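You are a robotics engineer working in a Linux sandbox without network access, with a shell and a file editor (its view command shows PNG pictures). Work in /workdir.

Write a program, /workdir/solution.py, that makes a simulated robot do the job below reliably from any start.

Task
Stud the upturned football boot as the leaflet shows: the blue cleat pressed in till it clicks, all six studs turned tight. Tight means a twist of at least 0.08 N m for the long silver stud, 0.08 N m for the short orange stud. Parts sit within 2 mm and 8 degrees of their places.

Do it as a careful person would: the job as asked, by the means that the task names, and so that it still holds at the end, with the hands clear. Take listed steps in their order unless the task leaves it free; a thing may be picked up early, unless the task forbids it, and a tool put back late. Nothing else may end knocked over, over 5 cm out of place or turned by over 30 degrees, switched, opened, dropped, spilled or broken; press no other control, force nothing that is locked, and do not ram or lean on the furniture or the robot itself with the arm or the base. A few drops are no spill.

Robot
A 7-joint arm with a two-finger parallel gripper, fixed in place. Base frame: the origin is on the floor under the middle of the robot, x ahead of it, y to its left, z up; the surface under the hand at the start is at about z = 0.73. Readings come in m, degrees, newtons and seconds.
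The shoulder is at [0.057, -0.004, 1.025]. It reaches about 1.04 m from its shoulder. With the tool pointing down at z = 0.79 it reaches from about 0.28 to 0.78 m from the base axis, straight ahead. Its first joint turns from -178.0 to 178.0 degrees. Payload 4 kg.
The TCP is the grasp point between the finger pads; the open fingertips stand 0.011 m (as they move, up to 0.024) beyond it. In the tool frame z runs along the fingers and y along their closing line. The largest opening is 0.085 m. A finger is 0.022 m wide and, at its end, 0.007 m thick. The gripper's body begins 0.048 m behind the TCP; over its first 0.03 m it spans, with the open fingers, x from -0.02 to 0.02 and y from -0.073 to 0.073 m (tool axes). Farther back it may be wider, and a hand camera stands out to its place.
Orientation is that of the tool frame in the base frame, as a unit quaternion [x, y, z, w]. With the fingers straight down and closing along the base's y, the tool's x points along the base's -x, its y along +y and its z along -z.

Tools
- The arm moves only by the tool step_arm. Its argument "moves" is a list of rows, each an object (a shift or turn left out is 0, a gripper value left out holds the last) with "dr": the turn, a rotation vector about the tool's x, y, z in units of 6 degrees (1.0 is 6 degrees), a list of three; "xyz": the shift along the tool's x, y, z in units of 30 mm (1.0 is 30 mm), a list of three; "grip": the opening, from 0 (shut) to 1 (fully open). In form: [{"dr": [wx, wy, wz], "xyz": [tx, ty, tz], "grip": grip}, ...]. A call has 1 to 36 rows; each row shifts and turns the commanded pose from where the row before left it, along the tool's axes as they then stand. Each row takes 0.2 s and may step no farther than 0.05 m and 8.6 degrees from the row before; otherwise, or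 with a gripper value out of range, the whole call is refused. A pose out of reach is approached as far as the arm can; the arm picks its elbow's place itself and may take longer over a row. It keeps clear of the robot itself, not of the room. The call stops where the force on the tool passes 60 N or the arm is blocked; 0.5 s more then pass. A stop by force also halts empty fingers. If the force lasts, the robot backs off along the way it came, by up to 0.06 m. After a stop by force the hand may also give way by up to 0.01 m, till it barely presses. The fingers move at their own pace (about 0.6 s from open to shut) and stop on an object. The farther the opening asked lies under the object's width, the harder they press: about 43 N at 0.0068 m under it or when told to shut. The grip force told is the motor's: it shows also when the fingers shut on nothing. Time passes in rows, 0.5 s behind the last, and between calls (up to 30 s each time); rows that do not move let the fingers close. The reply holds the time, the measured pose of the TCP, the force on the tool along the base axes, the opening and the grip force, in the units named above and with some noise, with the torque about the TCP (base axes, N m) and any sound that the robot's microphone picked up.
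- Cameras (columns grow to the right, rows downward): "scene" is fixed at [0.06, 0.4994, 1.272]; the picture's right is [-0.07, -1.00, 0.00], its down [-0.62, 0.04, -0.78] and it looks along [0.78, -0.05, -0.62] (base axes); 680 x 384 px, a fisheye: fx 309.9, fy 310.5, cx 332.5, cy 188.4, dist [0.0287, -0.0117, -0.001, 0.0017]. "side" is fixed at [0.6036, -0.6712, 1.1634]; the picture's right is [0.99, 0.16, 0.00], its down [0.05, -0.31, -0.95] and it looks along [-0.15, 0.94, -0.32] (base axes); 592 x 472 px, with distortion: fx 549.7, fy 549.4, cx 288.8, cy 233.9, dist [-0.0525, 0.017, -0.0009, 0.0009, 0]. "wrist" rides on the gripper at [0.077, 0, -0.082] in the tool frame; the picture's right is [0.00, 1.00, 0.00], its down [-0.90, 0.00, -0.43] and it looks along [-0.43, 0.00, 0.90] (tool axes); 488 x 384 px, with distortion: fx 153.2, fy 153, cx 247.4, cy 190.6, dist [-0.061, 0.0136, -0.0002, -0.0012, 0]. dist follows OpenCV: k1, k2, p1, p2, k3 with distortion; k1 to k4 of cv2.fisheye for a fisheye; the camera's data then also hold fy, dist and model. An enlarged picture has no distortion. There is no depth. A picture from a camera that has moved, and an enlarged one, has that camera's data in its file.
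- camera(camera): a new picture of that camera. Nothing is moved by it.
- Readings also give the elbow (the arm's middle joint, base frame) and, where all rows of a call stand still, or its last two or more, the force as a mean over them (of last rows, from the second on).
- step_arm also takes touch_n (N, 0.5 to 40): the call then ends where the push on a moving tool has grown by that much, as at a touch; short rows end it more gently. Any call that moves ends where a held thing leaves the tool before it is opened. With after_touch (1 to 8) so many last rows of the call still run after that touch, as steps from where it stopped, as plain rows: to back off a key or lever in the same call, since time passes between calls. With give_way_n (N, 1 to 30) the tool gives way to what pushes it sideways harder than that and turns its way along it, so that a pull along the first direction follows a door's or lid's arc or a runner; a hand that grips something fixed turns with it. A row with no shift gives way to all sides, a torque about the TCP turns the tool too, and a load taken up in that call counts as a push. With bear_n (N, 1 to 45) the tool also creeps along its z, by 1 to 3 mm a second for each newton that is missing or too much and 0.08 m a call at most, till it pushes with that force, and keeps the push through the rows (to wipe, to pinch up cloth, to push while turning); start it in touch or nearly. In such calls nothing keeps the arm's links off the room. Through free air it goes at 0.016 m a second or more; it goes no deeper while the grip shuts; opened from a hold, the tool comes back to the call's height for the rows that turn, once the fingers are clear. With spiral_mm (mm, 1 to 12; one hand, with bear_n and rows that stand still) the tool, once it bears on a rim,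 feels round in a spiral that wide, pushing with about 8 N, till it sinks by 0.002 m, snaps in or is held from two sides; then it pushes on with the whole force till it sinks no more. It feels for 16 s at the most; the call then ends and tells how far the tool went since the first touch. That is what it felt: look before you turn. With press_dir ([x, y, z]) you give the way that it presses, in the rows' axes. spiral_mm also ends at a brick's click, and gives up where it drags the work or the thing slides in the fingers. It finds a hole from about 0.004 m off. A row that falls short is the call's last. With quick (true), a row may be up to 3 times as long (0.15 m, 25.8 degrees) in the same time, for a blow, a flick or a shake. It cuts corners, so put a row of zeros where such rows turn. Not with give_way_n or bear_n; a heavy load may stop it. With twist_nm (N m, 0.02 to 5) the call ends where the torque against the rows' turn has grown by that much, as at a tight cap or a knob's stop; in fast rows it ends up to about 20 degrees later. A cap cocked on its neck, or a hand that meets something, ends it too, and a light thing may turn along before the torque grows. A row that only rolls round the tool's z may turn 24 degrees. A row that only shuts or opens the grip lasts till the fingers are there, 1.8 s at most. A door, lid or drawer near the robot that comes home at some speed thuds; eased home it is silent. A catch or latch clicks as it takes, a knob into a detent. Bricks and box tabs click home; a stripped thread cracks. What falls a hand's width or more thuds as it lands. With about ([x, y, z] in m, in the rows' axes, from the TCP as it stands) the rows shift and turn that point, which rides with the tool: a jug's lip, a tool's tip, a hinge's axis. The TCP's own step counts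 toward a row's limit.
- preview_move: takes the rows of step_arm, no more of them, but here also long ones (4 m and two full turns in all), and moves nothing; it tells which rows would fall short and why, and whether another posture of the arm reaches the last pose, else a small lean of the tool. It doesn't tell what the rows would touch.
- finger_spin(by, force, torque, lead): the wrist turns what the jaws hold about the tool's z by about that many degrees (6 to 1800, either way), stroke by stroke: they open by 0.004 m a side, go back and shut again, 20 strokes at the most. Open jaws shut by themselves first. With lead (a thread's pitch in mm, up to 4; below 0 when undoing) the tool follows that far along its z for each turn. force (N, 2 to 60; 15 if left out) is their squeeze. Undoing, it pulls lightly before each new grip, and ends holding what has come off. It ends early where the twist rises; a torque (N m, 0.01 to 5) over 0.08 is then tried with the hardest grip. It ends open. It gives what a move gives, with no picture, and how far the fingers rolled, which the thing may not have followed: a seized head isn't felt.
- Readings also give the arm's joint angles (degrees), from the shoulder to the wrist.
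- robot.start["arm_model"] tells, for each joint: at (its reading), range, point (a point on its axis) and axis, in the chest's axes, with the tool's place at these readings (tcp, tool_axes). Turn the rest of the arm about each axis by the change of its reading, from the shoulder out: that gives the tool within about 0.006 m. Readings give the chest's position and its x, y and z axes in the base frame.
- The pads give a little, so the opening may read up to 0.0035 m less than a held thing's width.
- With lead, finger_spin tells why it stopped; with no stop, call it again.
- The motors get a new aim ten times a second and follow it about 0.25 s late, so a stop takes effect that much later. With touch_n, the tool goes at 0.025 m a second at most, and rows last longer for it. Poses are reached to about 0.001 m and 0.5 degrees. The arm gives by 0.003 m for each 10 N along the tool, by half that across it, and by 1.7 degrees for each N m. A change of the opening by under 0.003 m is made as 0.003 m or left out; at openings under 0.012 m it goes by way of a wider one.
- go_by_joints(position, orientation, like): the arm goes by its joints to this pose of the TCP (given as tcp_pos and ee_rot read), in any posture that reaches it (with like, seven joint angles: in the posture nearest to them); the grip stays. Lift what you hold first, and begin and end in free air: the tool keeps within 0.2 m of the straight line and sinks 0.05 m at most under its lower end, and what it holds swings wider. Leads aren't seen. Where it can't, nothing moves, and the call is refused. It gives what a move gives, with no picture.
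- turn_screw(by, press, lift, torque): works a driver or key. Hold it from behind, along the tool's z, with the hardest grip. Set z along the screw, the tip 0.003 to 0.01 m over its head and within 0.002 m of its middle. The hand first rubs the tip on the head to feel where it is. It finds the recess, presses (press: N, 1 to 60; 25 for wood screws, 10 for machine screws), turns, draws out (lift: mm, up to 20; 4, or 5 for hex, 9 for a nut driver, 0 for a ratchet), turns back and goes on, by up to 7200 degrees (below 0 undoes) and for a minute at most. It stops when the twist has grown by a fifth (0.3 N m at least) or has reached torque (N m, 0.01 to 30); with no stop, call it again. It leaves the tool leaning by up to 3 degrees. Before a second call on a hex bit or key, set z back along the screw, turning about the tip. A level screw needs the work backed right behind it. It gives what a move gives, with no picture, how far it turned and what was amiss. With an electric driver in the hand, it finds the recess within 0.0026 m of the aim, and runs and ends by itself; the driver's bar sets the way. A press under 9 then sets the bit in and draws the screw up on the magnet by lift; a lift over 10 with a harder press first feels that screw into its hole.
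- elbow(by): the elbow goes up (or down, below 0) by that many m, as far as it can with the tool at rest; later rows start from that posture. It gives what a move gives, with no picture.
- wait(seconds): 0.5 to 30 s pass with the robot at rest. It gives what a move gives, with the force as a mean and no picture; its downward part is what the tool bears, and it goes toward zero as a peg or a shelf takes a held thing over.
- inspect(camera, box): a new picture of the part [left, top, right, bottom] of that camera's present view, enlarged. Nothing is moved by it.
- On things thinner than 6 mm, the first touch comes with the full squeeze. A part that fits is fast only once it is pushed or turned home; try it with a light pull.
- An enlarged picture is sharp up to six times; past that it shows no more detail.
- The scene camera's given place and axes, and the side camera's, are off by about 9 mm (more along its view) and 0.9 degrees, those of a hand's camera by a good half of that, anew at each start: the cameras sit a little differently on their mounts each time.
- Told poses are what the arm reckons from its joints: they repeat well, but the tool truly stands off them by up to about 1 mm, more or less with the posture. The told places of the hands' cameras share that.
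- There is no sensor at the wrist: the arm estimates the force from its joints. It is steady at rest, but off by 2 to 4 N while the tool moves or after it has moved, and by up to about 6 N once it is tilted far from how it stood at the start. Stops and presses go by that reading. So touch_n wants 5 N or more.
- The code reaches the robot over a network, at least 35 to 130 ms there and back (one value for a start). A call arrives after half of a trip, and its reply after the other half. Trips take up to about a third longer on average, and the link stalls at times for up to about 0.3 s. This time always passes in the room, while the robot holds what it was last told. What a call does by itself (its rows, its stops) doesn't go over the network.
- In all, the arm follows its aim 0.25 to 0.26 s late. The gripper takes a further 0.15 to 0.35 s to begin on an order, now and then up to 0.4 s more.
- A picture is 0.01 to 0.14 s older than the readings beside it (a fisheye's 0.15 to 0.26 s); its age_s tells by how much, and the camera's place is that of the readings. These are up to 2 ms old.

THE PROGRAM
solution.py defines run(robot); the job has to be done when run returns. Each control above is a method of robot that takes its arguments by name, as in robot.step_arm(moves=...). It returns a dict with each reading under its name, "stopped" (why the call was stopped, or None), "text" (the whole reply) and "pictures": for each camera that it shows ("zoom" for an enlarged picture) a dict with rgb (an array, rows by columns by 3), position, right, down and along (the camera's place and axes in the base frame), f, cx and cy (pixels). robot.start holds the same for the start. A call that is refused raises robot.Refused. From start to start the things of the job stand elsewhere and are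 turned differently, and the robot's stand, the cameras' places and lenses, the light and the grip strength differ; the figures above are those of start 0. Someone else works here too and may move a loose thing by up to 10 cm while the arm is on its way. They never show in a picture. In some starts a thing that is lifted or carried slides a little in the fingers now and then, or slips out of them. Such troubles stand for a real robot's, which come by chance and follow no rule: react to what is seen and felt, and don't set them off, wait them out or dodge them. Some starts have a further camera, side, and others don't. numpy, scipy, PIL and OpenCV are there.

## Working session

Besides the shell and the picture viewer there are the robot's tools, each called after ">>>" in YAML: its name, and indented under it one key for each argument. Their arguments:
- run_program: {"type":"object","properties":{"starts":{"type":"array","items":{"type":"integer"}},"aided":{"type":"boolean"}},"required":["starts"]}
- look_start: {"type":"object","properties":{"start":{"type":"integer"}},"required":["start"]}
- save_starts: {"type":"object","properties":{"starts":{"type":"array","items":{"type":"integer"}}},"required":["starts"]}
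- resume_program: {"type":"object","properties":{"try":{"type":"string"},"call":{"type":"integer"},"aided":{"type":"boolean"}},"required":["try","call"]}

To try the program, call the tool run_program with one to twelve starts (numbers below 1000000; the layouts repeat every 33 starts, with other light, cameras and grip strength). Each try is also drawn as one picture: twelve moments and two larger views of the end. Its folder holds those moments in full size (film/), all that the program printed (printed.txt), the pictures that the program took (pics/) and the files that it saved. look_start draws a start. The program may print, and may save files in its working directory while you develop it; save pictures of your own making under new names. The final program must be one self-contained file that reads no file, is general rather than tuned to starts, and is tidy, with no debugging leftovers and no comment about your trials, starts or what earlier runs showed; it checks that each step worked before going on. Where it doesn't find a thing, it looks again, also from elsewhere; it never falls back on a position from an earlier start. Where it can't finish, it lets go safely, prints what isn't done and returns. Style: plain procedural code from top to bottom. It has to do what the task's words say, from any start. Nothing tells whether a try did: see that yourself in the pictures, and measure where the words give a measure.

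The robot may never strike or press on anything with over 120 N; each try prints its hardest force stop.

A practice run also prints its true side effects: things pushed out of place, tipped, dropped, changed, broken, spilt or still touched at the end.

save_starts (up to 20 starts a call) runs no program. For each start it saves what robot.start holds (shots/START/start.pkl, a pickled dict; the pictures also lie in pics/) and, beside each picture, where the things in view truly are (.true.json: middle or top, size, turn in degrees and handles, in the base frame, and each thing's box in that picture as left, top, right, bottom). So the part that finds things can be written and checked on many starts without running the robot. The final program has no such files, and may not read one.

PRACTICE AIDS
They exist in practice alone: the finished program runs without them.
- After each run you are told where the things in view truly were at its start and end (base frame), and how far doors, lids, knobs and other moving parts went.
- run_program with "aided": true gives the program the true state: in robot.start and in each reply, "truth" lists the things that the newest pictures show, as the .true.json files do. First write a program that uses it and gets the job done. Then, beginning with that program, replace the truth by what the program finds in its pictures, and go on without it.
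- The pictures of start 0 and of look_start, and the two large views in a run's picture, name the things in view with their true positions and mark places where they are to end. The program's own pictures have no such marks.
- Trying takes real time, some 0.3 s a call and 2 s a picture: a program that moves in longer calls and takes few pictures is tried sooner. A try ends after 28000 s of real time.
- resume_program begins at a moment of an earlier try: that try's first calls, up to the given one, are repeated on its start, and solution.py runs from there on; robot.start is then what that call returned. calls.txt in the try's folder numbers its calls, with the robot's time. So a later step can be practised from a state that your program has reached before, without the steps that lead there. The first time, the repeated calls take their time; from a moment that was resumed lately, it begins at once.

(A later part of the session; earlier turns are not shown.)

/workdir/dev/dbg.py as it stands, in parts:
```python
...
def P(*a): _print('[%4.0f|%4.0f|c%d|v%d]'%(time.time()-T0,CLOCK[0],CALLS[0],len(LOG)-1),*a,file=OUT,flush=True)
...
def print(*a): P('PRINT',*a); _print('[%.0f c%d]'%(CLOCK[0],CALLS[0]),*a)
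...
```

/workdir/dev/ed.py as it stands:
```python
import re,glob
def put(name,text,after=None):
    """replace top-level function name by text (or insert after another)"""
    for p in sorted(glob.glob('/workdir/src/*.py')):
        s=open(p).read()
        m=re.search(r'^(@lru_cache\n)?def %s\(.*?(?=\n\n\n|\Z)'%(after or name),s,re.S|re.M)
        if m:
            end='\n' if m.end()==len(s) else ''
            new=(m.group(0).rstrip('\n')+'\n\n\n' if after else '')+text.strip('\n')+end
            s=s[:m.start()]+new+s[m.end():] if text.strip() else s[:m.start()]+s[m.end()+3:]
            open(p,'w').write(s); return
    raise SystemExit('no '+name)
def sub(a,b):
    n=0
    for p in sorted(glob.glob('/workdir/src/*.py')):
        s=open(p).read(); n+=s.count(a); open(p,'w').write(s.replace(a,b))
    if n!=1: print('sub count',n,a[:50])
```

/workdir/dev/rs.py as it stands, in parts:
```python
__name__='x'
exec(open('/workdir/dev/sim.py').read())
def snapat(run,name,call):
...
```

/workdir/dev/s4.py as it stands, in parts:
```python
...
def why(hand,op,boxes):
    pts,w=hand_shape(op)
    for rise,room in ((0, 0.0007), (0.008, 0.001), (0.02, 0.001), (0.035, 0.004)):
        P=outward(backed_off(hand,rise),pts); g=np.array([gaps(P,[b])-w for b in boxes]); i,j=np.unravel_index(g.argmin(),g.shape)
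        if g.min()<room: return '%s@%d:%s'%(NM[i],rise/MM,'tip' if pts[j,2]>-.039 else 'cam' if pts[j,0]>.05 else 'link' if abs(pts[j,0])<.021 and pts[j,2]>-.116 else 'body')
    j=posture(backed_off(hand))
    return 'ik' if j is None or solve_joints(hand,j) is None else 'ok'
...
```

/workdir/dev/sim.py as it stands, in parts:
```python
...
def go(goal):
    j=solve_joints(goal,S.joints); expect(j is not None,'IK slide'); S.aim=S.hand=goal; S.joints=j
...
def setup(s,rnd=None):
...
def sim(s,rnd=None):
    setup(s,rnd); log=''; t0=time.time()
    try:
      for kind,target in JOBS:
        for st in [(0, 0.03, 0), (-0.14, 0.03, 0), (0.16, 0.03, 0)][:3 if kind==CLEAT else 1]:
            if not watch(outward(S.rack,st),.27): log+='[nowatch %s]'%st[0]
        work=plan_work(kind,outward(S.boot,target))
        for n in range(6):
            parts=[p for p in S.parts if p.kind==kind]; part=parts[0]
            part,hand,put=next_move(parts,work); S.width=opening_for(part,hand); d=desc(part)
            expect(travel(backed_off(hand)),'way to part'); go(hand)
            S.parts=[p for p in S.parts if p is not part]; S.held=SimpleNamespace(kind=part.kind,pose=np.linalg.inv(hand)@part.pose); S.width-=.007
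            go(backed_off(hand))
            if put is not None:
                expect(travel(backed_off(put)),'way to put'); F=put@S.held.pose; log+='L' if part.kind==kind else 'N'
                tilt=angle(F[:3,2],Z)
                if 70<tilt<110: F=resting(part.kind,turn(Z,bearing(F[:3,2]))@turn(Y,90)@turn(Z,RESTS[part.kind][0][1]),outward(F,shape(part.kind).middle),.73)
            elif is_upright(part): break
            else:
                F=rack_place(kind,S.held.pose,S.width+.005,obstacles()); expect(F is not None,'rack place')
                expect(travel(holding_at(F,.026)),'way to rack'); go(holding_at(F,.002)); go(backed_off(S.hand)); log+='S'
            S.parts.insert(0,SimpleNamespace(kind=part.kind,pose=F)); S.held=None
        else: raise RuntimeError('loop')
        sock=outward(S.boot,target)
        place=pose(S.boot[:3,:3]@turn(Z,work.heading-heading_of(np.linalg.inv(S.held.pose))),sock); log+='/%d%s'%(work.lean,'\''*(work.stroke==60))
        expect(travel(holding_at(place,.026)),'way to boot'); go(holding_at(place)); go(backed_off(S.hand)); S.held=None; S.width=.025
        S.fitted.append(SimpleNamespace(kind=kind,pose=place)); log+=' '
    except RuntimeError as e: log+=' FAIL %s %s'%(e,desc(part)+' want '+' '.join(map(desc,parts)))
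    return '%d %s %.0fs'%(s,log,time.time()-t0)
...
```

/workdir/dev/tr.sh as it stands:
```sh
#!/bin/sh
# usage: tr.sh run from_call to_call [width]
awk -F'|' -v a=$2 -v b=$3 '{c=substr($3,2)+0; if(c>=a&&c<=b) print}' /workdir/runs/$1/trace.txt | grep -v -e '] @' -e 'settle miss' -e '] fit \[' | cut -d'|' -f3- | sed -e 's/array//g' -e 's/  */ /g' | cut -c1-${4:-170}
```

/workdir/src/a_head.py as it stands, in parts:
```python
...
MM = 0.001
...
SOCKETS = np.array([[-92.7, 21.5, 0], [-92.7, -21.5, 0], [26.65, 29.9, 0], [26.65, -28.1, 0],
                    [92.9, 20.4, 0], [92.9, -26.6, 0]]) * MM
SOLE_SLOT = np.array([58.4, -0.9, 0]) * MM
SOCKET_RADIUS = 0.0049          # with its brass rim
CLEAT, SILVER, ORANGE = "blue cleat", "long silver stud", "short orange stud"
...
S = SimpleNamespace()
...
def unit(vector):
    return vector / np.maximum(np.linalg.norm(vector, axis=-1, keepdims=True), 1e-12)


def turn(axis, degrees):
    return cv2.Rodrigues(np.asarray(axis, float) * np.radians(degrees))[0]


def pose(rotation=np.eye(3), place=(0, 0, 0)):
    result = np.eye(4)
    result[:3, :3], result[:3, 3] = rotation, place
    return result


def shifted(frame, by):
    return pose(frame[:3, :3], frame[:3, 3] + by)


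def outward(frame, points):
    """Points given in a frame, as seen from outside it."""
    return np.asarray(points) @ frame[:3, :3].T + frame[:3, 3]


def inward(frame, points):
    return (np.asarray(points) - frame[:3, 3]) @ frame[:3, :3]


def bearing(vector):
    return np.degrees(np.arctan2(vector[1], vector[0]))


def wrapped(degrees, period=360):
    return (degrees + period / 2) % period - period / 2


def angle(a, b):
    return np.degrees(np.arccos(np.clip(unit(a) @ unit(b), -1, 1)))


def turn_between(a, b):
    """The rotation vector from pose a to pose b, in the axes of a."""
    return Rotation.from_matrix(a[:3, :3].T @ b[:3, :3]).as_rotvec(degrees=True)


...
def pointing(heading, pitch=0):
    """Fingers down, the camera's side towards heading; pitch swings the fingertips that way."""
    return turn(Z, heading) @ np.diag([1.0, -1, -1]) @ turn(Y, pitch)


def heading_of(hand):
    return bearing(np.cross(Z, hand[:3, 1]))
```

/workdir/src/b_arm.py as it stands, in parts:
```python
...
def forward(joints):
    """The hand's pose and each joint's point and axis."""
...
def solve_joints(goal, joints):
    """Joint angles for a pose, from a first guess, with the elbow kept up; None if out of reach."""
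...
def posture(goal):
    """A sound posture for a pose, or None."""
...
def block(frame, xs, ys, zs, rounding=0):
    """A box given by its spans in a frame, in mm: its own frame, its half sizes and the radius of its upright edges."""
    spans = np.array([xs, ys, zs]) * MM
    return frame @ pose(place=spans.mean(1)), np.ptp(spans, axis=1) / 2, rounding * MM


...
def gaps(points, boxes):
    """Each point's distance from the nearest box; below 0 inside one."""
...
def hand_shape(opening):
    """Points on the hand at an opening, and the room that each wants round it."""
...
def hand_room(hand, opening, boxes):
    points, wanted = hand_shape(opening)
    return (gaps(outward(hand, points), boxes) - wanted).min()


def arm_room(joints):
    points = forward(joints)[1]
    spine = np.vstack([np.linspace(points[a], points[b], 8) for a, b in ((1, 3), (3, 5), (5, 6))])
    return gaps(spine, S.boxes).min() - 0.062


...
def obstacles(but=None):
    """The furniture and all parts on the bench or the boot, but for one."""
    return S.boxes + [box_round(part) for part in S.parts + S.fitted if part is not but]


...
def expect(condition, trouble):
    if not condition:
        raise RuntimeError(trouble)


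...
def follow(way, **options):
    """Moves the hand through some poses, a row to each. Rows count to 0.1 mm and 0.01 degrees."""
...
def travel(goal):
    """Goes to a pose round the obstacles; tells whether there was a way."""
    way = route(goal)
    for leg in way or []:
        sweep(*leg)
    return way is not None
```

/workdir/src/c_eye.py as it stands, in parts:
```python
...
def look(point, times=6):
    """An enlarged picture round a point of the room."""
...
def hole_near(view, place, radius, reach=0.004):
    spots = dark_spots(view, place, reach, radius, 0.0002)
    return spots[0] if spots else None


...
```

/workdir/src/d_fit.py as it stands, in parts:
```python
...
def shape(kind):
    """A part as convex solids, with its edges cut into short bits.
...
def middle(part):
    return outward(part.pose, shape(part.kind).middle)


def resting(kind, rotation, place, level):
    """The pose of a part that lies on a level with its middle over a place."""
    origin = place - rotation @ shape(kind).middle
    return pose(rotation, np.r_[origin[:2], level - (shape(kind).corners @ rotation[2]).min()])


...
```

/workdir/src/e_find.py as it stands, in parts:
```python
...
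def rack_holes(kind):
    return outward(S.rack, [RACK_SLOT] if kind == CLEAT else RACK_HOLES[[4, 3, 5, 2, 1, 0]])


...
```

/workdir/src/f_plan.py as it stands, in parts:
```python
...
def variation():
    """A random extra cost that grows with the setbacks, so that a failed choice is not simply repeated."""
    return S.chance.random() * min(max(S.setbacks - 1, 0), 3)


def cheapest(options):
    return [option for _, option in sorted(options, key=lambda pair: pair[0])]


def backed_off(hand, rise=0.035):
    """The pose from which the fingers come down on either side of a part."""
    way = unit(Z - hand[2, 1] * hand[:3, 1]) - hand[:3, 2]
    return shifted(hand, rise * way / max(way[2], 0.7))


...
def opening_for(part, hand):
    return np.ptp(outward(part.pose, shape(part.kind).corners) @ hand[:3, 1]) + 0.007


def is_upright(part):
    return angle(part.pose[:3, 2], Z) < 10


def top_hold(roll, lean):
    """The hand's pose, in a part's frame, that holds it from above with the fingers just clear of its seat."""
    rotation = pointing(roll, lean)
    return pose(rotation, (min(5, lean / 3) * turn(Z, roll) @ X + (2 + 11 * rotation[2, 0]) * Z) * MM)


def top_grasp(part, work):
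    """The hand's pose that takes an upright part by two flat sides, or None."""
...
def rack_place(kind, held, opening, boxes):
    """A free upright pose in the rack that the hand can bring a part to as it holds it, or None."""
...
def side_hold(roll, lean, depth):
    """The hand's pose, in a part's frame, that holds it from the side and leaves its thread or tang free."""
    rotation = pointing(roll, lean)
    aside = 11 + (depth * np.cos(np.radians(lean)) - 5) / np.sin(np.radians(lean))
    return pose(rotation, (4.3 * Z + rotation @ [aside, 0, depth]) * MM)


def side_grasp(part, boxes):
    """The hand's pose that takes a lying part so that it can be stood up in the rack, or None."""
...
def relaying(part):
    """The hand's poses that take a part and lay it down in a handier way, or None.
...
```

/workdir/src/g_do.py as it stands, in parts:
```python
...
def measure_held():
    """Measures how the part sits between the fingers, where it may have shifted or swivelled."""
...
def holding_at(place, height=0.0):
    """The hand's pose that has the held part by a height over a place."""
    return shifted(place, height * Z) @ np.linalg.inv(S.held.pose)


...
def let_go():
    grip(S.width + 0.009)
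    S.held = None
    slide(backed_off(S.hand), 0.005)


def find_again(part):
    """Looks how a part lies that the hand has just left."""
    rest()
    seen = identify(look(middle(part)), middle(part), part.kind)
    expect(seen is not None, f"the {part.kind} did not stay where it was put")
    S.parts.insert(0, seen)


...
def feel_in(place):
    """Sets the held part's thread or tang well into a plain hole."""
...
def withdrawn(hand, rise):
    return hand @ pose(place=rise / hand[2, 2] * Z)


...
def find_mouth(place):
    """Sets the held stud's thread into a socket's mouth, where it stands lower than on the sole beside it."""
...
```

View /workdir/v/a.png

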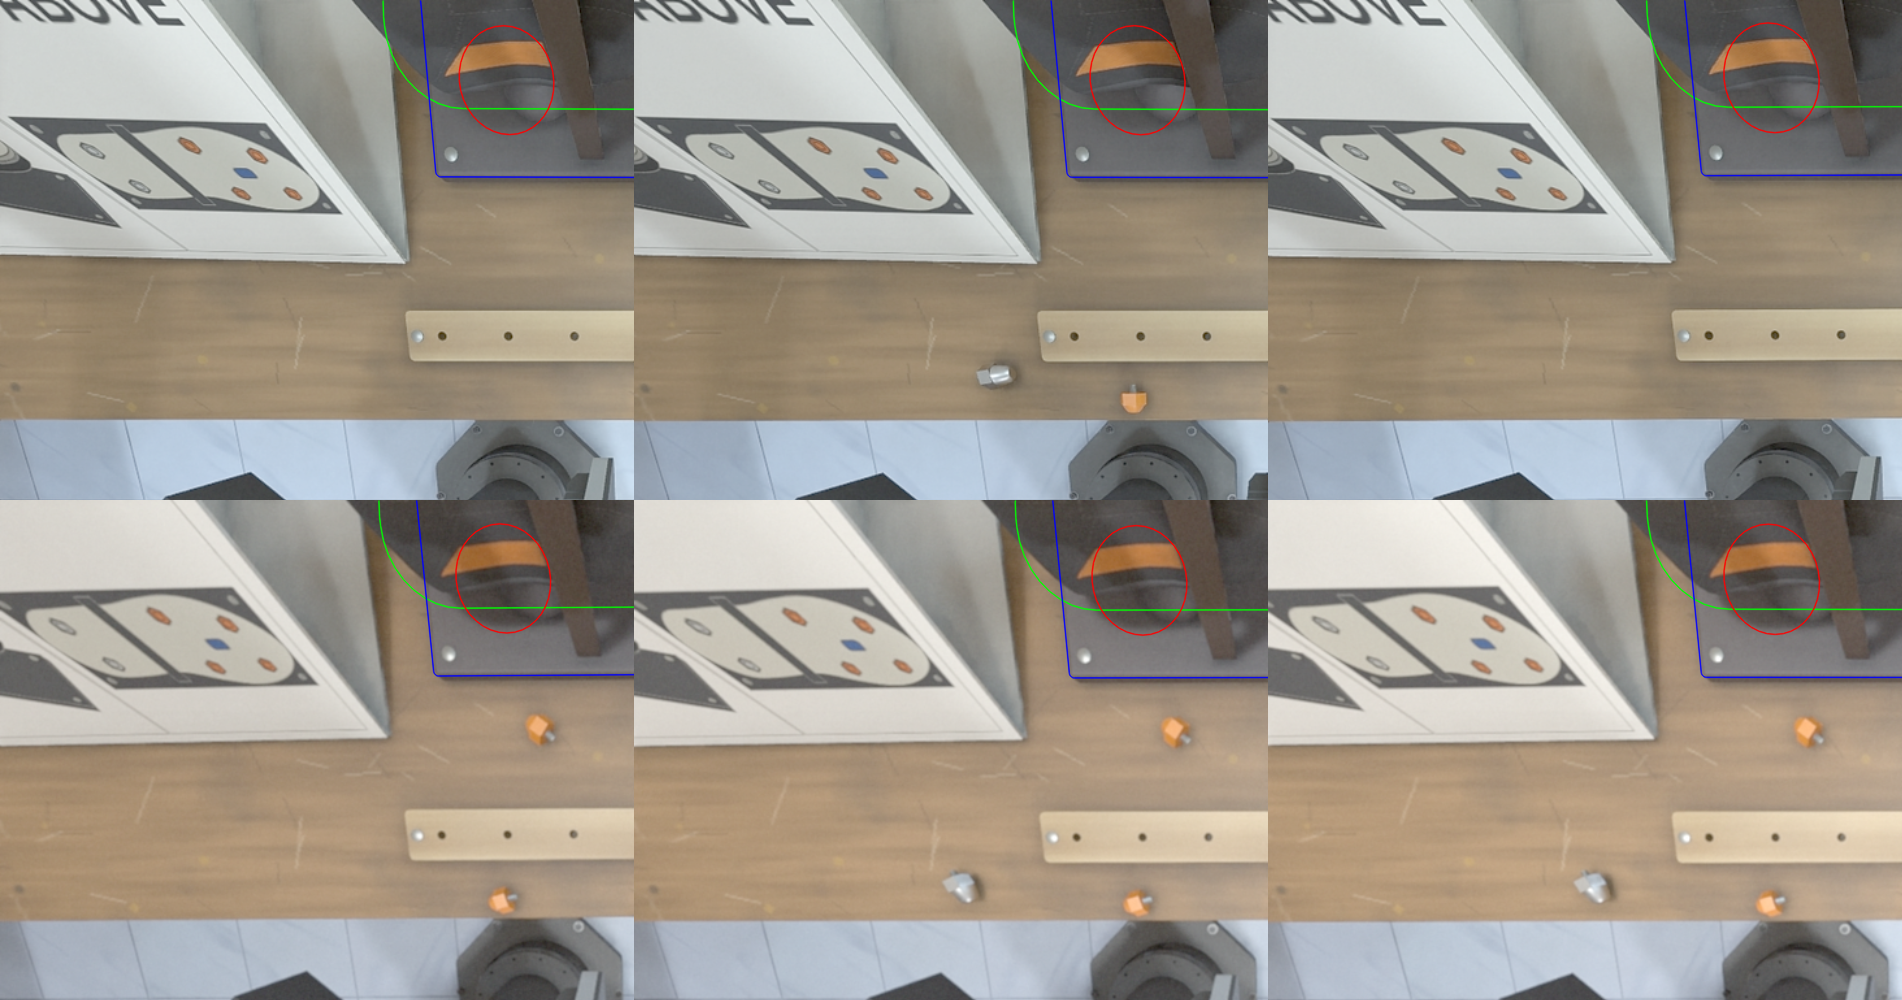

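View /workdir/v/b.png

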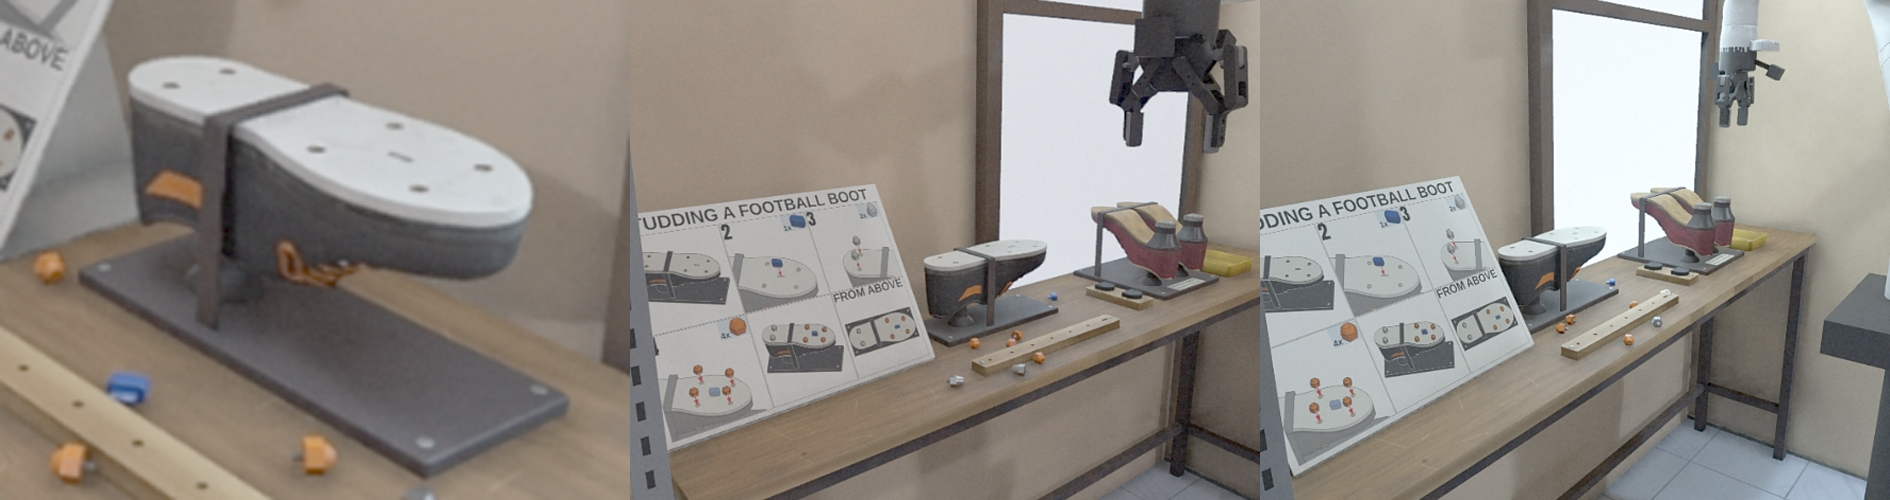

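```bash
cd /workdir && cat > dev/s7.py <<'EOF'
exec(open('/workdir/dev/s4.py').read())
for s in (19,27,32):
    setup(s); print(s,(inward(S.rack,S.arm.shoulder)/MM).round(),S.arm.limits[1],S.arm.hand_length)
    for lean in (82,74,60,52):
      for rise in (0,.035,.057):
        goal=backed_off(shifted(pose(S.rack[:3,:3],rack_holes(CLEAT)[0]),.004*Z)@side_hold(90,lean,4),rise)
        wrist = goal[:3, 3] - S.arm.hand_length * goal[:3, 2] - S.arm.shoulder
        roll = wrapped(heading_of(goal) - bearing(wrist))
        F=[solve_joints(goal, np.array([bearing(wrist), 40, 0, 90, 0, bend, roll])) for bend in (50, -40)]
        print('  ',lean,rise,(np.r_[np.hypot(*wrist[:2]),wrist[2]]/MM).round(),[j is not None and (j.round(),round(arm_room(j)/MM)) for j in F],round(hand_room(goal,.03,S.boxes)/MM))
for s in range(33):
    setup(s); print(s,(inward(S.rack,S.arm.shoulder)/MM).round()[:2],(inward(S.rack,S.leaflet[:3,3])/MM).round()[:2],round(wrapped(bearing(S.leaflet[:3,0])-bearing(S.rack[:3,0]))),end=' | ' if s%3<2 else '\n')
EOF
OMP_NUM_THREADS=1 python3 dev/s7.py
```

```text
19 [ 424. -378.  279.] [171. 122. 171. 141. 171. 113. 171.] 0.3338000367017799
   82 0 [ 291. -218.] [False, (array([ 78.,  80.,  -1., 123., -77., -88., -23.]), 11)] 3
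   82 0.035 [ 287. -183.] [False, (array([ 85.,  75.,  -1., 127., -83., -85., -22.]), 36)] 39
   82 0.057 [ 286. -161.] [False, (array([ 89.,  72.,  -1., 129., -86., -84., -21.]), 41)] 62
   74 0 [ 293. -173.] [False, (array([ 77.,  73.,  -1., 127., -73., -80., -20.]), 40)] 3
   74 0.035 [ 288. -138.] [False, (array([ 82.,  68.,  -0., 131., -78., -78., -19.]), 53)] 38
   74 0.057 [ 287. -116.] [False, (array([ 86.,  64.,  -0., 133., -81., -76., -17.]), 47)] 64
   60 0 [301. -99.] [False, (array([ 72.,  60.,   0., 132., -65., -64., -13.]), 72)] 3
   60 0.035 [296. -64.] [False, (array([ 75.,  54.,   0., 134., -71., -62.,  -9.]), 65)] 38
   60 0.057 [293. -42.] [False, (array([ 78.,  50.,   0., 135., -74., -61.,  -6.]), 61)] 61
   52 0 [311. -61.] [False, (array([ 67.,  53.,   1., 132., -63., -54.,  -6.]), 77)] 3
   52 0.035 [305. -26.] [False, (array([ 70.,  47.,   1., 134., -69., -52.,  -1.]), 72)] 38
   52 0.057 [301.  -4.] [False, (array([ 72.,  43.,   1., 134., -74., -51.,   3.]), 69)] 60
27 [ 213. -487.  279.] [171. 122. 171. 141. 171. 113. 171.] 0.3338000346443607
   82 0 [ 178. -218.] [False, False] 3
   82 0.035 [ 151. -183.] [False, False] 39
   82 0.057 [ 135. -161.] [False, False] 59
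   74 0 [ 188. -173.] [False, False] 3
   74 0.035 [ 164. -138.] [False, False] 38
   74 0.057 [ 149. -116.] [False, False] 64
   60 0 [219. -99.] [False, False] 3
   60 0.035 [200. -64.] [False, False] 38
   60 0.057 [188. -42.] [False, False] 61
   52 0 [244. -61.] [False, False] 3
   52 0.035 [228. -26.] [False, False] 38
   52 0.057 [218.  -4.] [False, False] 60
32 [ 216. -491.  279.] [171. 122. 171. 141. 171. 113. 171.] 0.3338002222082927
   82 0 [ 183. -218.] [False, False] 3
   82 0.035 [ 156. -183.] [False, False] 39
   82 0.057 [ 140. -161.] [False, False] 60
   74 0 [ 193. -173.] [False, False] 3
   74 0.035 [ 169. -138.] [False, False] 38
   74 0.057 [ 154. -116.] [False, False] 64
   60 0 [223. -99.] [False, False] 3
   60 0.035 [205. -64.] [False, False] 38
   60 0.057 [193. -42.] [False, False] 61
   52 0 [249. -61.] [False, False] 3
   52 0.035 [232. -26.] [False, False] 38
   52 0.057 [222.  -4.] [False, False] 60
0 [-332. -292.] [-188.   66.] 0 | 1 [-232. -346.] [-173.   66.] 1 | 2 [-323. -426.] [-187.  -44.] -4
3 [-333. -341.] [-146.   75.] 6 | 4 [-334. -345.] [-169.   56.] 0 | 5 [-434. -342.] [-160.   42.] -1
6 [-284. -341.] [-166.   54.] -1 | 7 [-283. -393.] [-173.   75.] -3 | 8 [-334. -345.] [-185.   30.] -1
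9 [-231. -345.] [-164.   63.] -1 | 10 [-283. -342.] [-167.   72.] -3 | 11 [-334. -397.] [-170.   78.] 0
12 [-286. -393.] [-173.   72.] -1 | 13 [-282. -444.] [-179.   57.] -3 | 14 [-282. -493.] [-149.   47.] -4
15 [-284. -344.] [-184.  -10.] -3 | 16 [-216. -386.] [-185.   27.] -2 | 17 [-333. -343.] [-182.   21.] 0
18 [-334. -442.] [-179.   78.] 0 | 19 [ 424. -378.] [-158.   75.] 5 | 20 [-335. -295.] [-182.   51.] -5
21 [-384. -394.] [-149.   75.] 11 | 22 [-384. -343.] [-185.   60.] -4 | 23 [-287. -293.] [-182.   45.] -1
24 [-386. -392.] [-170.   36.] 1 | 25 [-285. -442.] [-158.   72.] 0 | 26 [-336. -343.] [-175.   45.] -5
27 [ 213. -487.] [-182.   81.] 4 | 28 [-374. -326.] [-174.   76.] 0 | 29 [-285. -445.] [-179.   63.] 1
30 [-283. -344.] [-187.   64.] 0 | 31 [-230. -397.] [-138.   73.] 2 | 32 [ 216. -491.] [-173.   69.] -2
```

```bash
cd /workdir && for r in 019_start1 019_start6; do sh dev/tr.sh $r 55 150 230 | grep -v -e identify -e 'stops so far: 1 F' | head -34; echo; done
```

```text
c60|v39] survey c(224.7,51.7,-10.1)t90b-118/1.20 o(-66.3,69.9,-8.0)t90b143/1.08 o(126.5,59.1,-8.0)t90b32/1.05 o(-100.7,-47.0,-8.0)t90b-163/1.04 o(201.3,-14.1,-8.0)t90b25/0.97 s(-172.3,-22.2,-8.0)t90b-119/0.93 s(-230.5,-34.4,-8.0)t
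c60|v39] move c(224.7,51.7,-10.1)t90b-118/1.20 (-119, 0, 0) False False
c68|v40] pick True w20.8
c70|v41] held w20.8 prior [-8.18 -0. -3.72] a90 fit [-8.11 -0.19 -3.66] a90 1.14 free [-8.22 -0.09 -3.37] a86 1.38 TRUE (([-7.88, 0.76, -4.29]), 90, 90)
c78|v42] held w20.8 prior [-8.11 -0. -3.66] a90 fit [-8.18 0.21 -3.72] a90 0.90 free [-8.03 0.21 -3.6 ] a85 1.18 TRUE (([-7.2 , -0.18, -3.72]), 0, 0)
c80|v42] touch 3.58 of 7.0 off [ 0.47 -0.26] (90, 90, 0)
c81|v42] in 0.24 off [ 0.29 -0.21]
c85|v43] move c(138.2,-0.5,2.5)t0b45/1.11 (-1, 0, 0) False False
c96|v44] pick True w12.2
c101|v45] held w12.2 prior [-0.1 0. -0.36] a-0 fit [-0.26 0.44 -0.48] a-0 1.11 free [-2.64 0.45 -1.81] a48 1.13 TRUE (([-0.77, -0.22, -0.9 ]), 0, 0)
c102|v46] sole misses [[-0.53, 0.15], [-0.64, 0.09]]
c105|v46] touch 3.34 of 7.0 off [0.22 0.03] (0, 0, 0)
c106|v46] in 1.24 off [0.42 0.13]
c111|v47] standing 1.39 [0.3 0.6 0. ] 16 {'name': 'blue centre cleat', 'centre': [0.621, 0.149, 0.867], 'size': [0.021, 0.012, 0.019], 'yaw': 135.0, 'tilt': 0, 'foot_top_z': [0.857, 0.876]}
c118|v47] press [-2.6, 0.3, 7.8] [-0.15 0.42 1.03]
c119|v47] press [-3.3, 0.1, 10.8] [-0.13 0.47 0.93]
c120|v47] press [-3.9, 0.7, 13.7] [0.03 0.39 0.94]
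c121|v47] press [-5.5, 0.6, 18.2] [0.03 0.39 0.84]
c122|v47] press [-6.6, -0.7, 20.9] [0.01 0.45 0.73]
c123|v47] > heard: snap F [-8.3, -0.1, 24.8]
c123|v47] press [-8.3, -0.1, 24.8] [-0.37 0.39 -0.46]
c124|v47] work namespace(heading=20, lean=0, stroke=60, seat=([0.53, 0.27, 0.86]), turned=None)
c127|v48] leaflet 0.70 [-172.03 64.9 -13.69]
c146|v63] survey o(-66.4,69.7,-8.0)t90b144/1.07 o(126.2,58.9,-8.0)t90b32/1.05 o(-100.8,-47.0,-8.0)t90b-163/1.05 o(201.2,-14.2,-8.0)t90b25/0.95 s(-172.5,-22.3,-8.0)t90b-119/0.90 s(-230.6,-34.5,-8.0)t90b-64/0.86
c146|v63] move s(-172.5,-22.3,-8.0)t90b-119/0.90 (-120, 0, 0) False False

c55|v36] survey o(145.1,75.1,-8.0)t90b174/1.33 c(3.9,55.8,-10.1)t90b-24/1.31 o(-103.0,-43.9,-8.0)t90b-90/1.20 o(64.8,68.3,-8.0)t90b52/1.17 s(148.7,41.8,-8.0)t90b-137/1.14 o(200.0,-22.6,-8.0)t90b-80/1.10 s(-202.7,-27.4,-8.0)t90b9/0
c55|v36] move c(3.9,55.8,-10.1)t90b-24/1.31 (-114, -15, 0) (-160, -15, 0) [210.33 30.26 -11.65]
c63|v37] pick True w18.8
c72|v38] move c(211.3,31.5,-10.1)t90b-69/1.34 (-69, 0, 0) False False
c80|v39] pick True w20.7
c82|v40] held w20.7 prior [-7.67 0. -3.67] a90 fit [-8. 0.05 -3.91] a90 1.09 free [-8.07 0.05 -3.76] a86 1.37 TRUE (([-6.99, 0.4 , -3.2 ]), 90, 90)
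c88|v41] held w20.7 prior [-8. 0. -3.91] a90 fit [-8. 0.26 -3.91] a90 0.88 free [-8.31 0.26 -3.94] a86 0.99 TRUE (([-8.5 , -0.33, -5.7 ]), 0, 0)
c90|v41] touch 3.11 of 7.0 off [0.19 0.19] (90, 90, 0)
c91|v41] in 0.81 off [ 0.49 -0.21]
c95|v42] move c(138.1,-0.2,2.5)t0b44/1.22 (0, 0, 0) False False
c106|v43] pick True w12.0
c111|v44] held w12.0 prior [-0.01 0. -0.8 ] a-0 fit [-0.35 0.88 -1.02] a-0 1.06 free [-0.43 0.88 -1.08] a4 1.16 TRUE (([-0.07, -0.21, -0.1 ]), 0, 0)
c112|v45] sole misses [[-0.06, 0.06], [-0.36, -0.17]]
c118|v45] touch 2.88 of 7.0 off [-0.23 0.36] (0, 0, 0)
c119|v45] in 1.48 off [-0.01 0.61]
c124|v46] standing 1.44 [-0.2 0.3 0. ] 15 {'name': 'blue centre cleat', 'centre': [0.656, 0.113, 0.867], 'size': [0.021, 0.012, 0.019], 'yaw': 135.0, 'tilt': 0, 'foot_top_z': [0.857, 0.876]}
c131|v46] press [0.6, 0.4, 6.8] [ 0.02 -0.27 1.53]
c132|v46] press [-1.3, 0.1, 11.1] [ 0.22 -0.27 1.43]
c133|v46] press [-2.2, 0.0, 14.1] [ 0.28 -0.24 1.33]
c134|v46] > heard: snap F [-3.2, -0.4, 18.3]
c134|v46] press [-3.2, -0.4, 18.3] [-0.12 -0.24 0.43]
c135|v46] work namespace(heading=160, lean=30, stroke=60, seat=([0.56, 0.24, 0.86]), turned=None)
c138|v47] leaflet 0.72 [-164. 51. -14.]
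```

```bash
cd /workdir && cat > /tmp/e5.py <<'EOF'
import sys; sys.path.insert(0,'/workdir/dev')
from ed import put,sub
sub('''            block(S.boot, (-134, 50), (-40, 40), (-123, 0), 38),                    # heel and last
            block(S.boot, (-20, 134), (-51, 50), (-75, 0), 49)]                     # forefoot''',
'''            block(S.boot, (-134, 50), (-40, 40), (-50, 0), 38),                     # heel
            block(S.boot, (-20, 134), (-51, 50), (-50, 0), 49)]                     # forefoot''')
sub('''        block(S.boot, (-40, -22), (-46, 53), (-123, 5)),   ''','''        block(S.boot, (-132, 75), (-33, 33), (-90, -50), 33),                       # collar and laces
        block(S.boot, (-110, -40), (-30, 30), (-123, -90), 30),                     # post
        block(S.boot, (-40, -22), (-46, 53), (-123, 5)),   ''')
put('backed_off','''
def way_out(hand):
    """The way, for each m of rise, by which the fingers leave a part: up and back, or aslant where that is barred."""
    straight = unit(unit(Z - hand[2, 1] * hand[:3, 1]) - hand[:3, 2])
    ways = [turn(hand[:3, 1], slant) @ straight for slant in (0, 20, -20, 40, -40)]
    ways = [way / way[2] for way in ways if way[2] > 0.45]
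    return next((way for way in ways if hand_room(shifted(hand, RISE * way), 0.028, S.boxes) > 0.004), ways[0])


def backed_off(hand, rise=RISE):
    return shifted(hand, rise * way_out(hand))
''')
sub("GOOD_FIT = 0.75\n","RISE = 0.035                    # how far over a part the hand's short way down to it begins\nGOOD_FIT = 0.75\n")
put('can_reach','''
def can_reach(hand, opening, boxes):
    """Whether the hand has room at a pose and on its way there, and the arm can follow."""
    if hand_room(hand, opening, boxes) < 0.0005:
        return False
    way = way_out(hand)
    if any(hand_room(shifted(hand, rise * way), opening, boxes) < room
           for rise, room in ((RISE, 0.0035), (0.008, 0.0005), (0.02, 0.001))):
        return False
    joints = posture(shifted(hand, RISE * way))
    return joints is not None and solve_joints(hand, joints) is not None
''')
put('rack_place','''
def standing_place(kind, held, opening, boxes):
    """An upright pose that the hand can bring a part to as it holds it, or None.

    For the cleat that is the slot in the sole, for a stud a free hole of the rack.
    """
    if kind == CLEAT:
        places = [S.boot @ pose(turn(Z, yaw), SOLE_SLOT) for yaw in (0, 180)]
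    else:
        places = [pose(S.rack[:3, :3] @ turn(Z, heading - heading_of(np.linalg.inv(held))), hole)
                  for hole in rack_holes(kind) for heading in (75, 90, 60, 105, 120, 45, 135, 20, 0)
                  if gaps([hole + 0.012 * Z], boxes)[0] > 0.011]
    for place in places:
        hand = shifted(place, 0.004 * Z) @ np.linalg.inv(held)
        from_above = (pose(S.rack[:3, :3] @ pointing(heading), place[:3, 3] + 0.003 * Z) for heading in (0, 180))
        if (can_reach(hand, opening + 0.004, boxes) and can_reach(shifted(hand, 0.022 * Z), opening, boxes)
                and (kind == CLEAT or any(can_reach(other, 0.03, boxes) for other in from_above))):
            return place
    return None
''')
sub("and rack_place(\n","and standing_place(\n")
sub("place = rack_place(","place = standing_place(")
put('loose_grasps','''
def loose_grasps(part):
    """All poses of the hand that pinch a part well enough to lay it elsewhere, the surest first."""
    corners, options = outward(part.pose, shape(part.kind).corners), []
    tilt = angle(part.pose[:3, 2], Z)
    first = bearing(part.pose[:3, 2 if 10 < tilt < 170 else 0])
    for yaw, lean, pitch in product(range(0, 360, 10), (0, -6, 6, -12, 12, -20, 20, -30, 30), range(-40, 65, 8)):
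        rotation = pointing(first + yaw) @ turn(X, lean) @ turn(Y, pitch)
        local = corners @ rotation
        contacts = np.array([local[np.abs(local[:, 1] - side) < 0.0005].mean(0)
                             for side in (local[:, 1].min(), local[:, 1].max())])
        skew = np.linalg.norm((contacts[1] - contacts[0])[[0, 2]]) / np.ptp(local[:, 1])
        points, wanted = hand_shape(opening_for(part, pose(rotation)))
        lowest = (points @ rotation[2] - wanted).min()
        for aside in (0, -0.004, 0.004, -0.0075, 0.0075):
            centre = rotation @ (contacts.mean(0) + aside * X)
            deepest = min(0.007, (centre[2] + lowest - corners[:, 2].min() - 0.001) / -rotation[2, 2])
            for depth in np.arange(deepest, 0.0015, -0.0025):
                cost = 12 * skew + abs(lean) / 15 + abs(pitch) / 30 + 200 * abs(aside) - 400 * min(depth, 0.005)
                options.append((cost + variation(), pose(rotation, centre + depth * rotation[:, 2])))
    return cheapest(options)
''')
sub("np.linalg.norm(turn_between(hand, other)) > 10 for","np.abs(hand - other).max() > 0.2 for")
put('next_move','''
def next_move(parts, work):
    """The part to take next, the hand's pose for that, and the one to lay it down with if it is only to be moved."""
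    for part in sorted(parts, key=lambda part: not is_upright(part)):
        hand = top_grasp(part, work) if is_upright(part) else side_grasp(part, obstacles(part))
        if hand is not None:
            return part, hand, None
    neighbours = cheapest([(np.linalg.norm(middle(part) - middle(parts[0])), part)
                           for part in S.parts if part.kind != parts[0].kind])
    for part in parts + neighbours:
        move = relaying(part)
        if move is not None:
            return (part, *move)
    raise RuntimeError(f"the hand cannot get at a {parts[0].kind}")
''')
sub('''    """Gets a part of a kind into the fingers, upright and from above."""''','''    """Gets a part of a kind into the fingers so that it can be set into the sole."""''')
sub("        elif is_upright(part):\n","        elif is_upright(part) or kind == CLEAT:\n")
put('come_over_sole','''
def come_over_slot():
    """Carries the held cleat over its slot, and measures both again from there; tells the cleat's place."""
    measure_held()
    place = standing_place(CLEAT, S.held.pose, S.width + 0.005, obstacles())
    expect(place is not None, "the cleat cannot be set in as it sits in the fingers")
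    expect(travel(holding_at(place, 0.026)), "there is no way to the boot")
    measure_held()
    view = look(place[:3, 3], 3)
    seen = [(hole_near(view, socket, SOCKET_RADIUS), socket) for socket in outward(S.boot, SOCKETS[2:])]
    misses = [hole - socket for hole, socket in seen if hole is not None]
    P("sole misses", (np.reshape(misses, (-1, 3))[:, :2] / MM).round(2).tolist())
    return shifted(place, np.median(misses, axis=0)) if misses else place


def come_over_socket(work):
    """Carries the held stud over its socket, and measures both again from there; tells the stud's place."""
    def upright(seat):
        return pose(S.boot[:3, :3] @ turn(Z, work.heading - heading_of(np.linalg.inv(S.held.pose))), seat)

    expect(travel(withdrawn(holding_at(upright(work.seat)), 0.028)), "there is no way to the boot")
    measure_held()
    expect(hand_room(holding_at(upright(work.seat), 0.004), S.width, obstacles()) > 0,
           f"the {S.held.kind} has slid too far in the fingers")
    socket = hole_near(look(work.seat), work.seat, SOCKET_RADIUS)
    expect(socket is not None, "the socket is not seen to be free")
    P("sole miss", (socket - work.seat) / MM)
    return upright(socket)
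''')
put('set_in','''
def set_in(work):
    """Sets the held part into its place on the sole, starts a stud's thread, and lets go."""
    S.clicked = False
    if S.held.kind == CLEAT:
        place = come_over_slot()
        feel_in(place)
        work.seat = place[:3, 3]
    else:
        place = come_over_socket(work)
        find_mouth(place)
        work.seat = np.r_[(S.hand @ S.held.pose)[:2, 3], place[2, 3]]
        roll(work.seat - 0.003 * Z, shifted(S.hand, -work.seat), 0, -work.stroke)
    work.turned = work.stroke
    let_go()
''')
EOF
python3 /tmp/e5.py
python3 - <<'EOF'
s=open('/workdir/dev/sim.py').read()
s=s.replace("elif is_upright(part): break","elif is_upright(part) or kind==CLEAT: break").replace("rack_place(","standing_place(")
s=s.replace("        expect(travel(holding_at(place,.026)),'way to boot')","        if kind==CLEAT: place=standing_place(kind,S.held.pose,S.width+.005,obstacles())\n        expect(travel(holding_at(place,.026) if kind==CLEAT else withdrawn(holding_at(place),.028)),'way to boot')")
s=s.replace("        S.fitted.append(","        expect(travel(withdrawn(pose(S.boot[:3,:3],sock)@top_hold(work.heading-work.stroke/2,work.lean),.035)),'way over')\n        S.fitted.append(")
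open('/workdir/dev/sim.py','w').write(s)
EOF
time OMP_NUM_THREADS=1 timeout 560 python3 dev/sim.py "range(33)" | cut -c1-260
```

```text
0 LLLLLL FAIL loop c(-20,43)t90b0 want c(-20,43)t90b0 114s
1 LLLLLL FAIL loop c(220,39)t90b-80 want c(220,39)t90b-80 116s
2 LLLLLL FAIL loop c(220,39)t90b-80 want c(220,39)t90b-80 103s
3 LLLLLL FAIL loop c(29,43)t90b-115 want c(29,43)t90b-115 78s
4 LLLLLL FAIL loop c(-50,43)t90b135 want c(-50,43)t90b135 60s
5 LLLLLL FAIL loop c(-9,44)t90b0 want c(-9,44)t90b0 83s
6 LLLLLL FAIL loop c(5,44)t90b0 want c(5,44)t90b0 80s
7 LLLLLL FAIL loop c(214,38)t90b-80 want c(214,38)t90b-80 130s
8 LLLLLL FAIL loop c(-44,43)t90b0 want c(-44,43)t90b0 95s
9 LLLLLL FAIL loop c(144,44)t90b-100 want c(144,44)t90b-100 85s
10 LLLLLL FAIL loop c(-124,44)t90b45 want c(-124,44)t90b45 62s
real	9m20.018s
user	0m0.390s
sys	0m0.057s
```

```bash
cd /workdir && cat > /tmp/e6.py <<'EOF'
import sys; sys.path.insert(0,'/workdir/dev')
from ed import put,sub
put('standing_place','''
def can_set(place, held, opening, boxes):
    """Whether the hand can bring a part, as it holds it, down into an upright place."""
    hand = shifted(place, 0.004 * Z) @ np.linalg.inv(held)
    return can_reach(hand, opening + 0.004, boxes) and can_reach(shifted(hand, 0.022 * Z), opening, boxes)


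def rack_place(kind, held, opening, boxes):
    """A free pose in the rack that a held part can be brought to, and then taken from above; or None."""
    unturned = heading_of(np.linalg.inv(held))
    yaws = (0, 180) if kind == CLEAT else np.array([75, 90, 60, 105, 120, 45, 135, 20, 0]) - unturned
    for hole, yaw in product(rack_holes(kind), yaws):
        place = pose(S.rack[:3, :3] @ turn(Z, yaw), hole)
        if gaps([hole + 0.012 * Z], boxes)[0] > 0.011 and can_set(place, held, opening, boxes) and any(
                can_reach(pose(S.rack[:3, :3] @ pointing(heading), hole + 0.003 * Z), 0.03, boxes) for heading in (0, 180)):
            return place
    return None


def slot_place(kind, held, opening, boxes):
    """The pose in the sole's slot that a held cleat can be brought to, or None."""
    places = [S.boot @ pose(turn(Z, yaw), SOLE_SLOT) for yaw in (0, 180) if kind == CLEAT]
    return next((place for place in places if can_set(place, held, opening, boxes)), None)
''')
put('side_hold','''
def side_hold(roll, lean, depth, higher=0):
    """The hand's pose, in a part's frame, that holds it from the side and leaves its thread or tang free."""
    rotation = pointing(roll, lean)
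    aside = 11 + higher + (depth * np.cos(np.radians(lean)) - 5) / np.sin(np.radians(lean))
    return pose(rotation, (4.3 * Z + rotation @ [aside, 0, depth]) * MM)
''')
put('side_grasp','''
def side_grasp(part, boxes):
    """The hand's pose that takes a lying part so that it can be stood up in the rack, or else in the sole; or None."""
    if part.kind == CLEAT:
        holds = product(range(0, 360, 90), (82, 85, 90, 60), (6, 4, 3, 2), (0, 4))
    else:
        holds = product(range(0, 360, 30), (82, 90, 74, 60, 45), (6, 5, 4, 3), [0])
    options = []
    for roll, lean, depth, higher in holds:
        hand = part.pose @ side_hold(roll, lean, depth, higher)
        if hand[2, 2] < -0.7 and hand_room(hand, opening_for(part, hand), boxes) > 0:
            options.append((0.1 * abs(lean - 80) - depth + higher + 5 * abs(hand[2, 1]) + variation(), hand))
    for place_for, hand in product((rack_place, slot_place), cheapest(options)):
        opening = opening_for(part, hand)
        if can_reach(hand, opening, boxes) and place_for(
                part.kind, np.linalg.inv(hand) @ part.pose, opening, boxes) is not None:
            return hand
    return None
''')
sub("        elif is_upright(part) or kind == CLEAT:\n            return\n        else:\n            stand_in_rack()\n","        elif is_upright(part) or not stand_in_rack():\n            return\n")
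put('stand_in_rack','''
def stand_in_rack():
    """Stands the held part up in the rack. Tells False for a cleat that has to go straight to the sole."""
    measure_held()
    place = rack_place(S.held.kind, S.held.pose, S.width + 0.005, obstacles())
    if place is None:
        expect(S.held.kind == CLEAT, f"the {S.held.kind} cannot be stood up as it sits in the fingers")
        return False
    expect(travel(holding_at(place, 0.026)), "there is no way to the rack")
    measure_held()
    feel_in(place)
    part = SimpleNamespace(kind=S.held.kind, pose=place)
    let_go()
    find_again(part)
    return True
''')
sub("    measure_held()\n    place = standing_place(CLEAT,","    place = slot_place(CLEAT,")
EOF
python3 /tmp/e6.py
python3 - <<'EOF'
s=open('/workdir/dev/sim.py').read()
s=s.replace("elif is_upright(part) or kind==CLEAT: break","elif is_upright(part): break").replace("place=standing_place(","place=slot_place(").replace("standing_place(","rack_place(")
s=s.replace("obstacles()); expect(F is not None,'rack place')","obstacles())\n                if F is None and kind==CLEAT: log+='D'; break\n                expect(F is not None,'rack place')")
s=s.replace("for n in range(6):","for n in range(5):").replace("imap(","imap_unordered(")
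open('/workdir/dev/sim.py','w').write(s)
EOF
time OMP_NUM_THREADS=1 timeout 570 python3 dev/sim.py "[2,5,14,18,20,23,24,27,32,19,21,31,8,12,0,1,3,6]" | cut -c1-260
```

```text
multiprocessing.pool.RemoteTraceback: 
"""
Traceback (most recent call last):
  File "/workdir/dev/sim.py", line 62, in job
    def job(a): return sim(a%33,np.random.default_rng(a) if a>=33 else None)
                       ~~~^^^^^^^^^^^^^^^^^^^^^^^^^^^^^^^^^^^^^^^^^^^^^^^^^^
  File "/workdir/dev/sim.py", line 57, in sim
    expect(travel(holding_at(place,.026) if kind==CLEAT else withdrawn(holding_at(place),.028)),'way to boot'); go(holding_at(place)); go(backed_off(S.hand)); S.held=None; S.width=.025
                  ~~~~~~~~~~^^^^^^^^^^^^
  File "/workdir/src/g_do.py", line 66, in holding_at
    return shifted(place, height * Z) @ np.linalg.inv(S.held.pose)
           ~~~~~~~^^^^^^^^^^^^^^^^^^^
  File "/workdir/src/a_head.py", line 74, in shifted
    return pose(frame[:3, :3], frame[:3, 3] + by)
                ~~~~~^^^^^^^^
TypeError: 'NoneType' object is not subscriptable
"""

The above exception was the direct cause of the following exception:

Traceback (most recent call last):
  File "/workdir/dev/sim.py", line 66, in <module>
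    for r in Pool(2).imap_unordered(job,eval(sys.argv[1])): print(r,flush=True)
             ~~~~~~~~~~~~~~~~~~~~~~^^^^^^^^^^^^^^^^^^^^^^^
TypeError: 'NoneType' object is not subscriptable

real	0m33.998s
user	1m5.975s
sys	0m0.167s
```

```bash
cd /workdir && cat > /tmp/e7.py <<'EOF'
import sys; sys.path.insert(0,'/workdir/dev')
from ed import put,sub
put('can_set','''
def can_set(place, held, opening, boxes):
    """Whether the hand can bring a part, as it holds it, down into an upright place."""
    low, high = (shifted(place, height * Z) @ np.linalg.inv(held) for height in (0.004, 0.026))
    return can_reach(low, opening + 0.004, boxes) and hand_room(high, opening, boxes) > 0.003 and posture(high) is not None
''')
EOF
python3 /tmp/e7.py; sed -i "s/place=slot_place(kind,S.held.pose,S.width+.005,obstacles())/&; expect(place is not None,'slot')/" dev/sim.py
time OMP_NUM_THREADS=1 timeout 570 python3 dev/sim.py "[2,5,14,18,20,23,24,27,32,19,21,31,8,12,0,1,3,6]" | cut -c1-260
```

```text
5 LLD/10 FAIL slot c(215,38)t90b-100 want c(215,38)t90b-100 34s
2 S/10 LS/0' LS/0 /25' LS/0 LS/20' LS/10'  74s
18 LS/10 S/0' LS/0 LS/25' LS/0 LS/20'  FAIL the hand cannot get at a short orange stud o(-149,96)t90b-17 want o(-149,96)t90b-17 70s
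14 LLLLL FAIL loop c(89,43)t90b-80 want c(89,43)t90b-80 163s
20 LS/0 S/0' NNNNN FAIL loop o(145,43)t90b-79 want s(-138,90)t104b74 105s
24 L FAIL way to rack c(179,39)t90b45 want c(179,39)t90b45 7s
23 LLLLL FAIL loop c(184,39)t90b-80 want c(184,39)t90b-80 286s
27 LLLLL FAIL loop c(185,38)t90b-80 want c(185,38)t90b-80 261s
19 LS/0 LS/25' LS/15' S/25' LS/0 LS/0' LS/0  48s
real	9m30.015s
user	0m0.365s
sys	0m0.108s
```

```bash
cd /workdir && sed -i "s/^NM=.*/NM='bench rack plate heel fore ped mast sheet brace foot collar post strap wall tips shoes shelf'.split()+['part']*9/; s/((0, 0.0007), (0.008, 0.001), (0.02, 0.001), (0.035, 0.004))/((0, 0.0005), (0.008, 0.0005), (0.02, 0.001), (0.035, 0.0035))/" dev/s4.py && cat > dev/s7.py <<'EOF'
exec(open('/workdir/dev/s4.py').read())
setup(27); c=SimpleNamespace(kind=CLEAT,pose=resting(CLEAT,S.rack[:3,:3]@turn(Z,-115)@turn(Y,90)@turn(Z,90),outward(S.rack,[.2,.04,0]),.73))
for lean,depth,higher in product((78,82,85,90),(4,3,2,1),(0,4)):
    h=side_hold(270,lean,depth,higher); low=S.boot@pose(turn(Z,180),SOLE_SLOT+.004*Z)@h
    print(lean,depth,higher,why(c.pose@h,.028,S.boxes),'%.1f'%(hand_room(c.pose@h,.028,S.boxes)/MM),why(low,.032,S.boxes),'%.1f'%(hand_room(low,.032,S.boxes)/MM))
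import timeit
B=obstacles(); print(len(hand_shape(.028)[0]),timeit.timeit(lambda:hand_room(low,.028,B),number=200)*5,timeit.timeit(lambda:posture(low),number=20)*50,timeit.timeit(lambda:forward(S.joints),number=200)*5,timeit.timeit(lambda:loose_grasps(c),number=1))
EOF
OMP_NUM_THREADS=1 python3 dev/s7.py
```

```text
78 4 0 bench@0:tip -2.3 ok 0.6
78 4 4 bench@0:tip -3.1 ok 4.5
78 3 0 bench@0:tip -1.2 ok 0.6
78 3 4 bench@0:tip -2.1 ok 4.5
78 2 0 bench@0:tip -0.2 ok 0.6
78 2 4 bench@0:tip -1.0 ok 4.5
78 1 0 ok 0.8 ok 0.6
78 1 4 bench@0:tip -0.0 ok 4.5
82 4 0 bench@0:tip -1.0 heel@0:tip -2.2
82 4 4 bench@0:tip -1.6 ok 1.7
82 3 0 bench@0:tip -0.0 heel@0:tip -2.2
82 3 4 bench@0:tip -0.6 ok 1.7
82 2 0 ok 1.0 heel@0:tip -2.2
82 2 4 bench@0:tip 0.4 ok 1.7
82 1 0 ok 2.0 fore@0:tip -2.2
82 1 4 ok 1.4 ok 1.7
85 4 0 bench@0:tip -0.1 heel@0:tip -4.3
85 4 4 bench@0:tip -0.5 heel@0:tip -0.3
85 3 0 ok 0.9 heel@0:tip -4.3
85 3 4 ok 0.5 heel@0:tip -0.3
85 2 0 ok 1.9 fore@0:tip -4.3
85 2 4 ok 1.5 heel@0:tip -0.3
85 1 0 ok 2.9 fore@0:tip -4.3
85 1 4 ok 2.5 heel@0:tip -0.3
90 4 0 ok 1.4 fore@0:link -7.7
90 4 4 ok 1.4 heel@0:tip -3.7
90 3 0 ok 2.4 fore@0:tip -7.7
90 3 4 ok 2.4 heel@0:tip -3.7
90 2 0 ok 3.4 fore@0:tip -7.7
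90 2 4 ok 3.4 heel@0:tip -3.7
90 1 0 ok 4.4 fore@0:tip -7.7
90 1 4 ok 4.4 heel@0:tip -3.7
1295 0.9641234650007391 9.529330399891478 0.13709562499570893 0.6685126559968921
```

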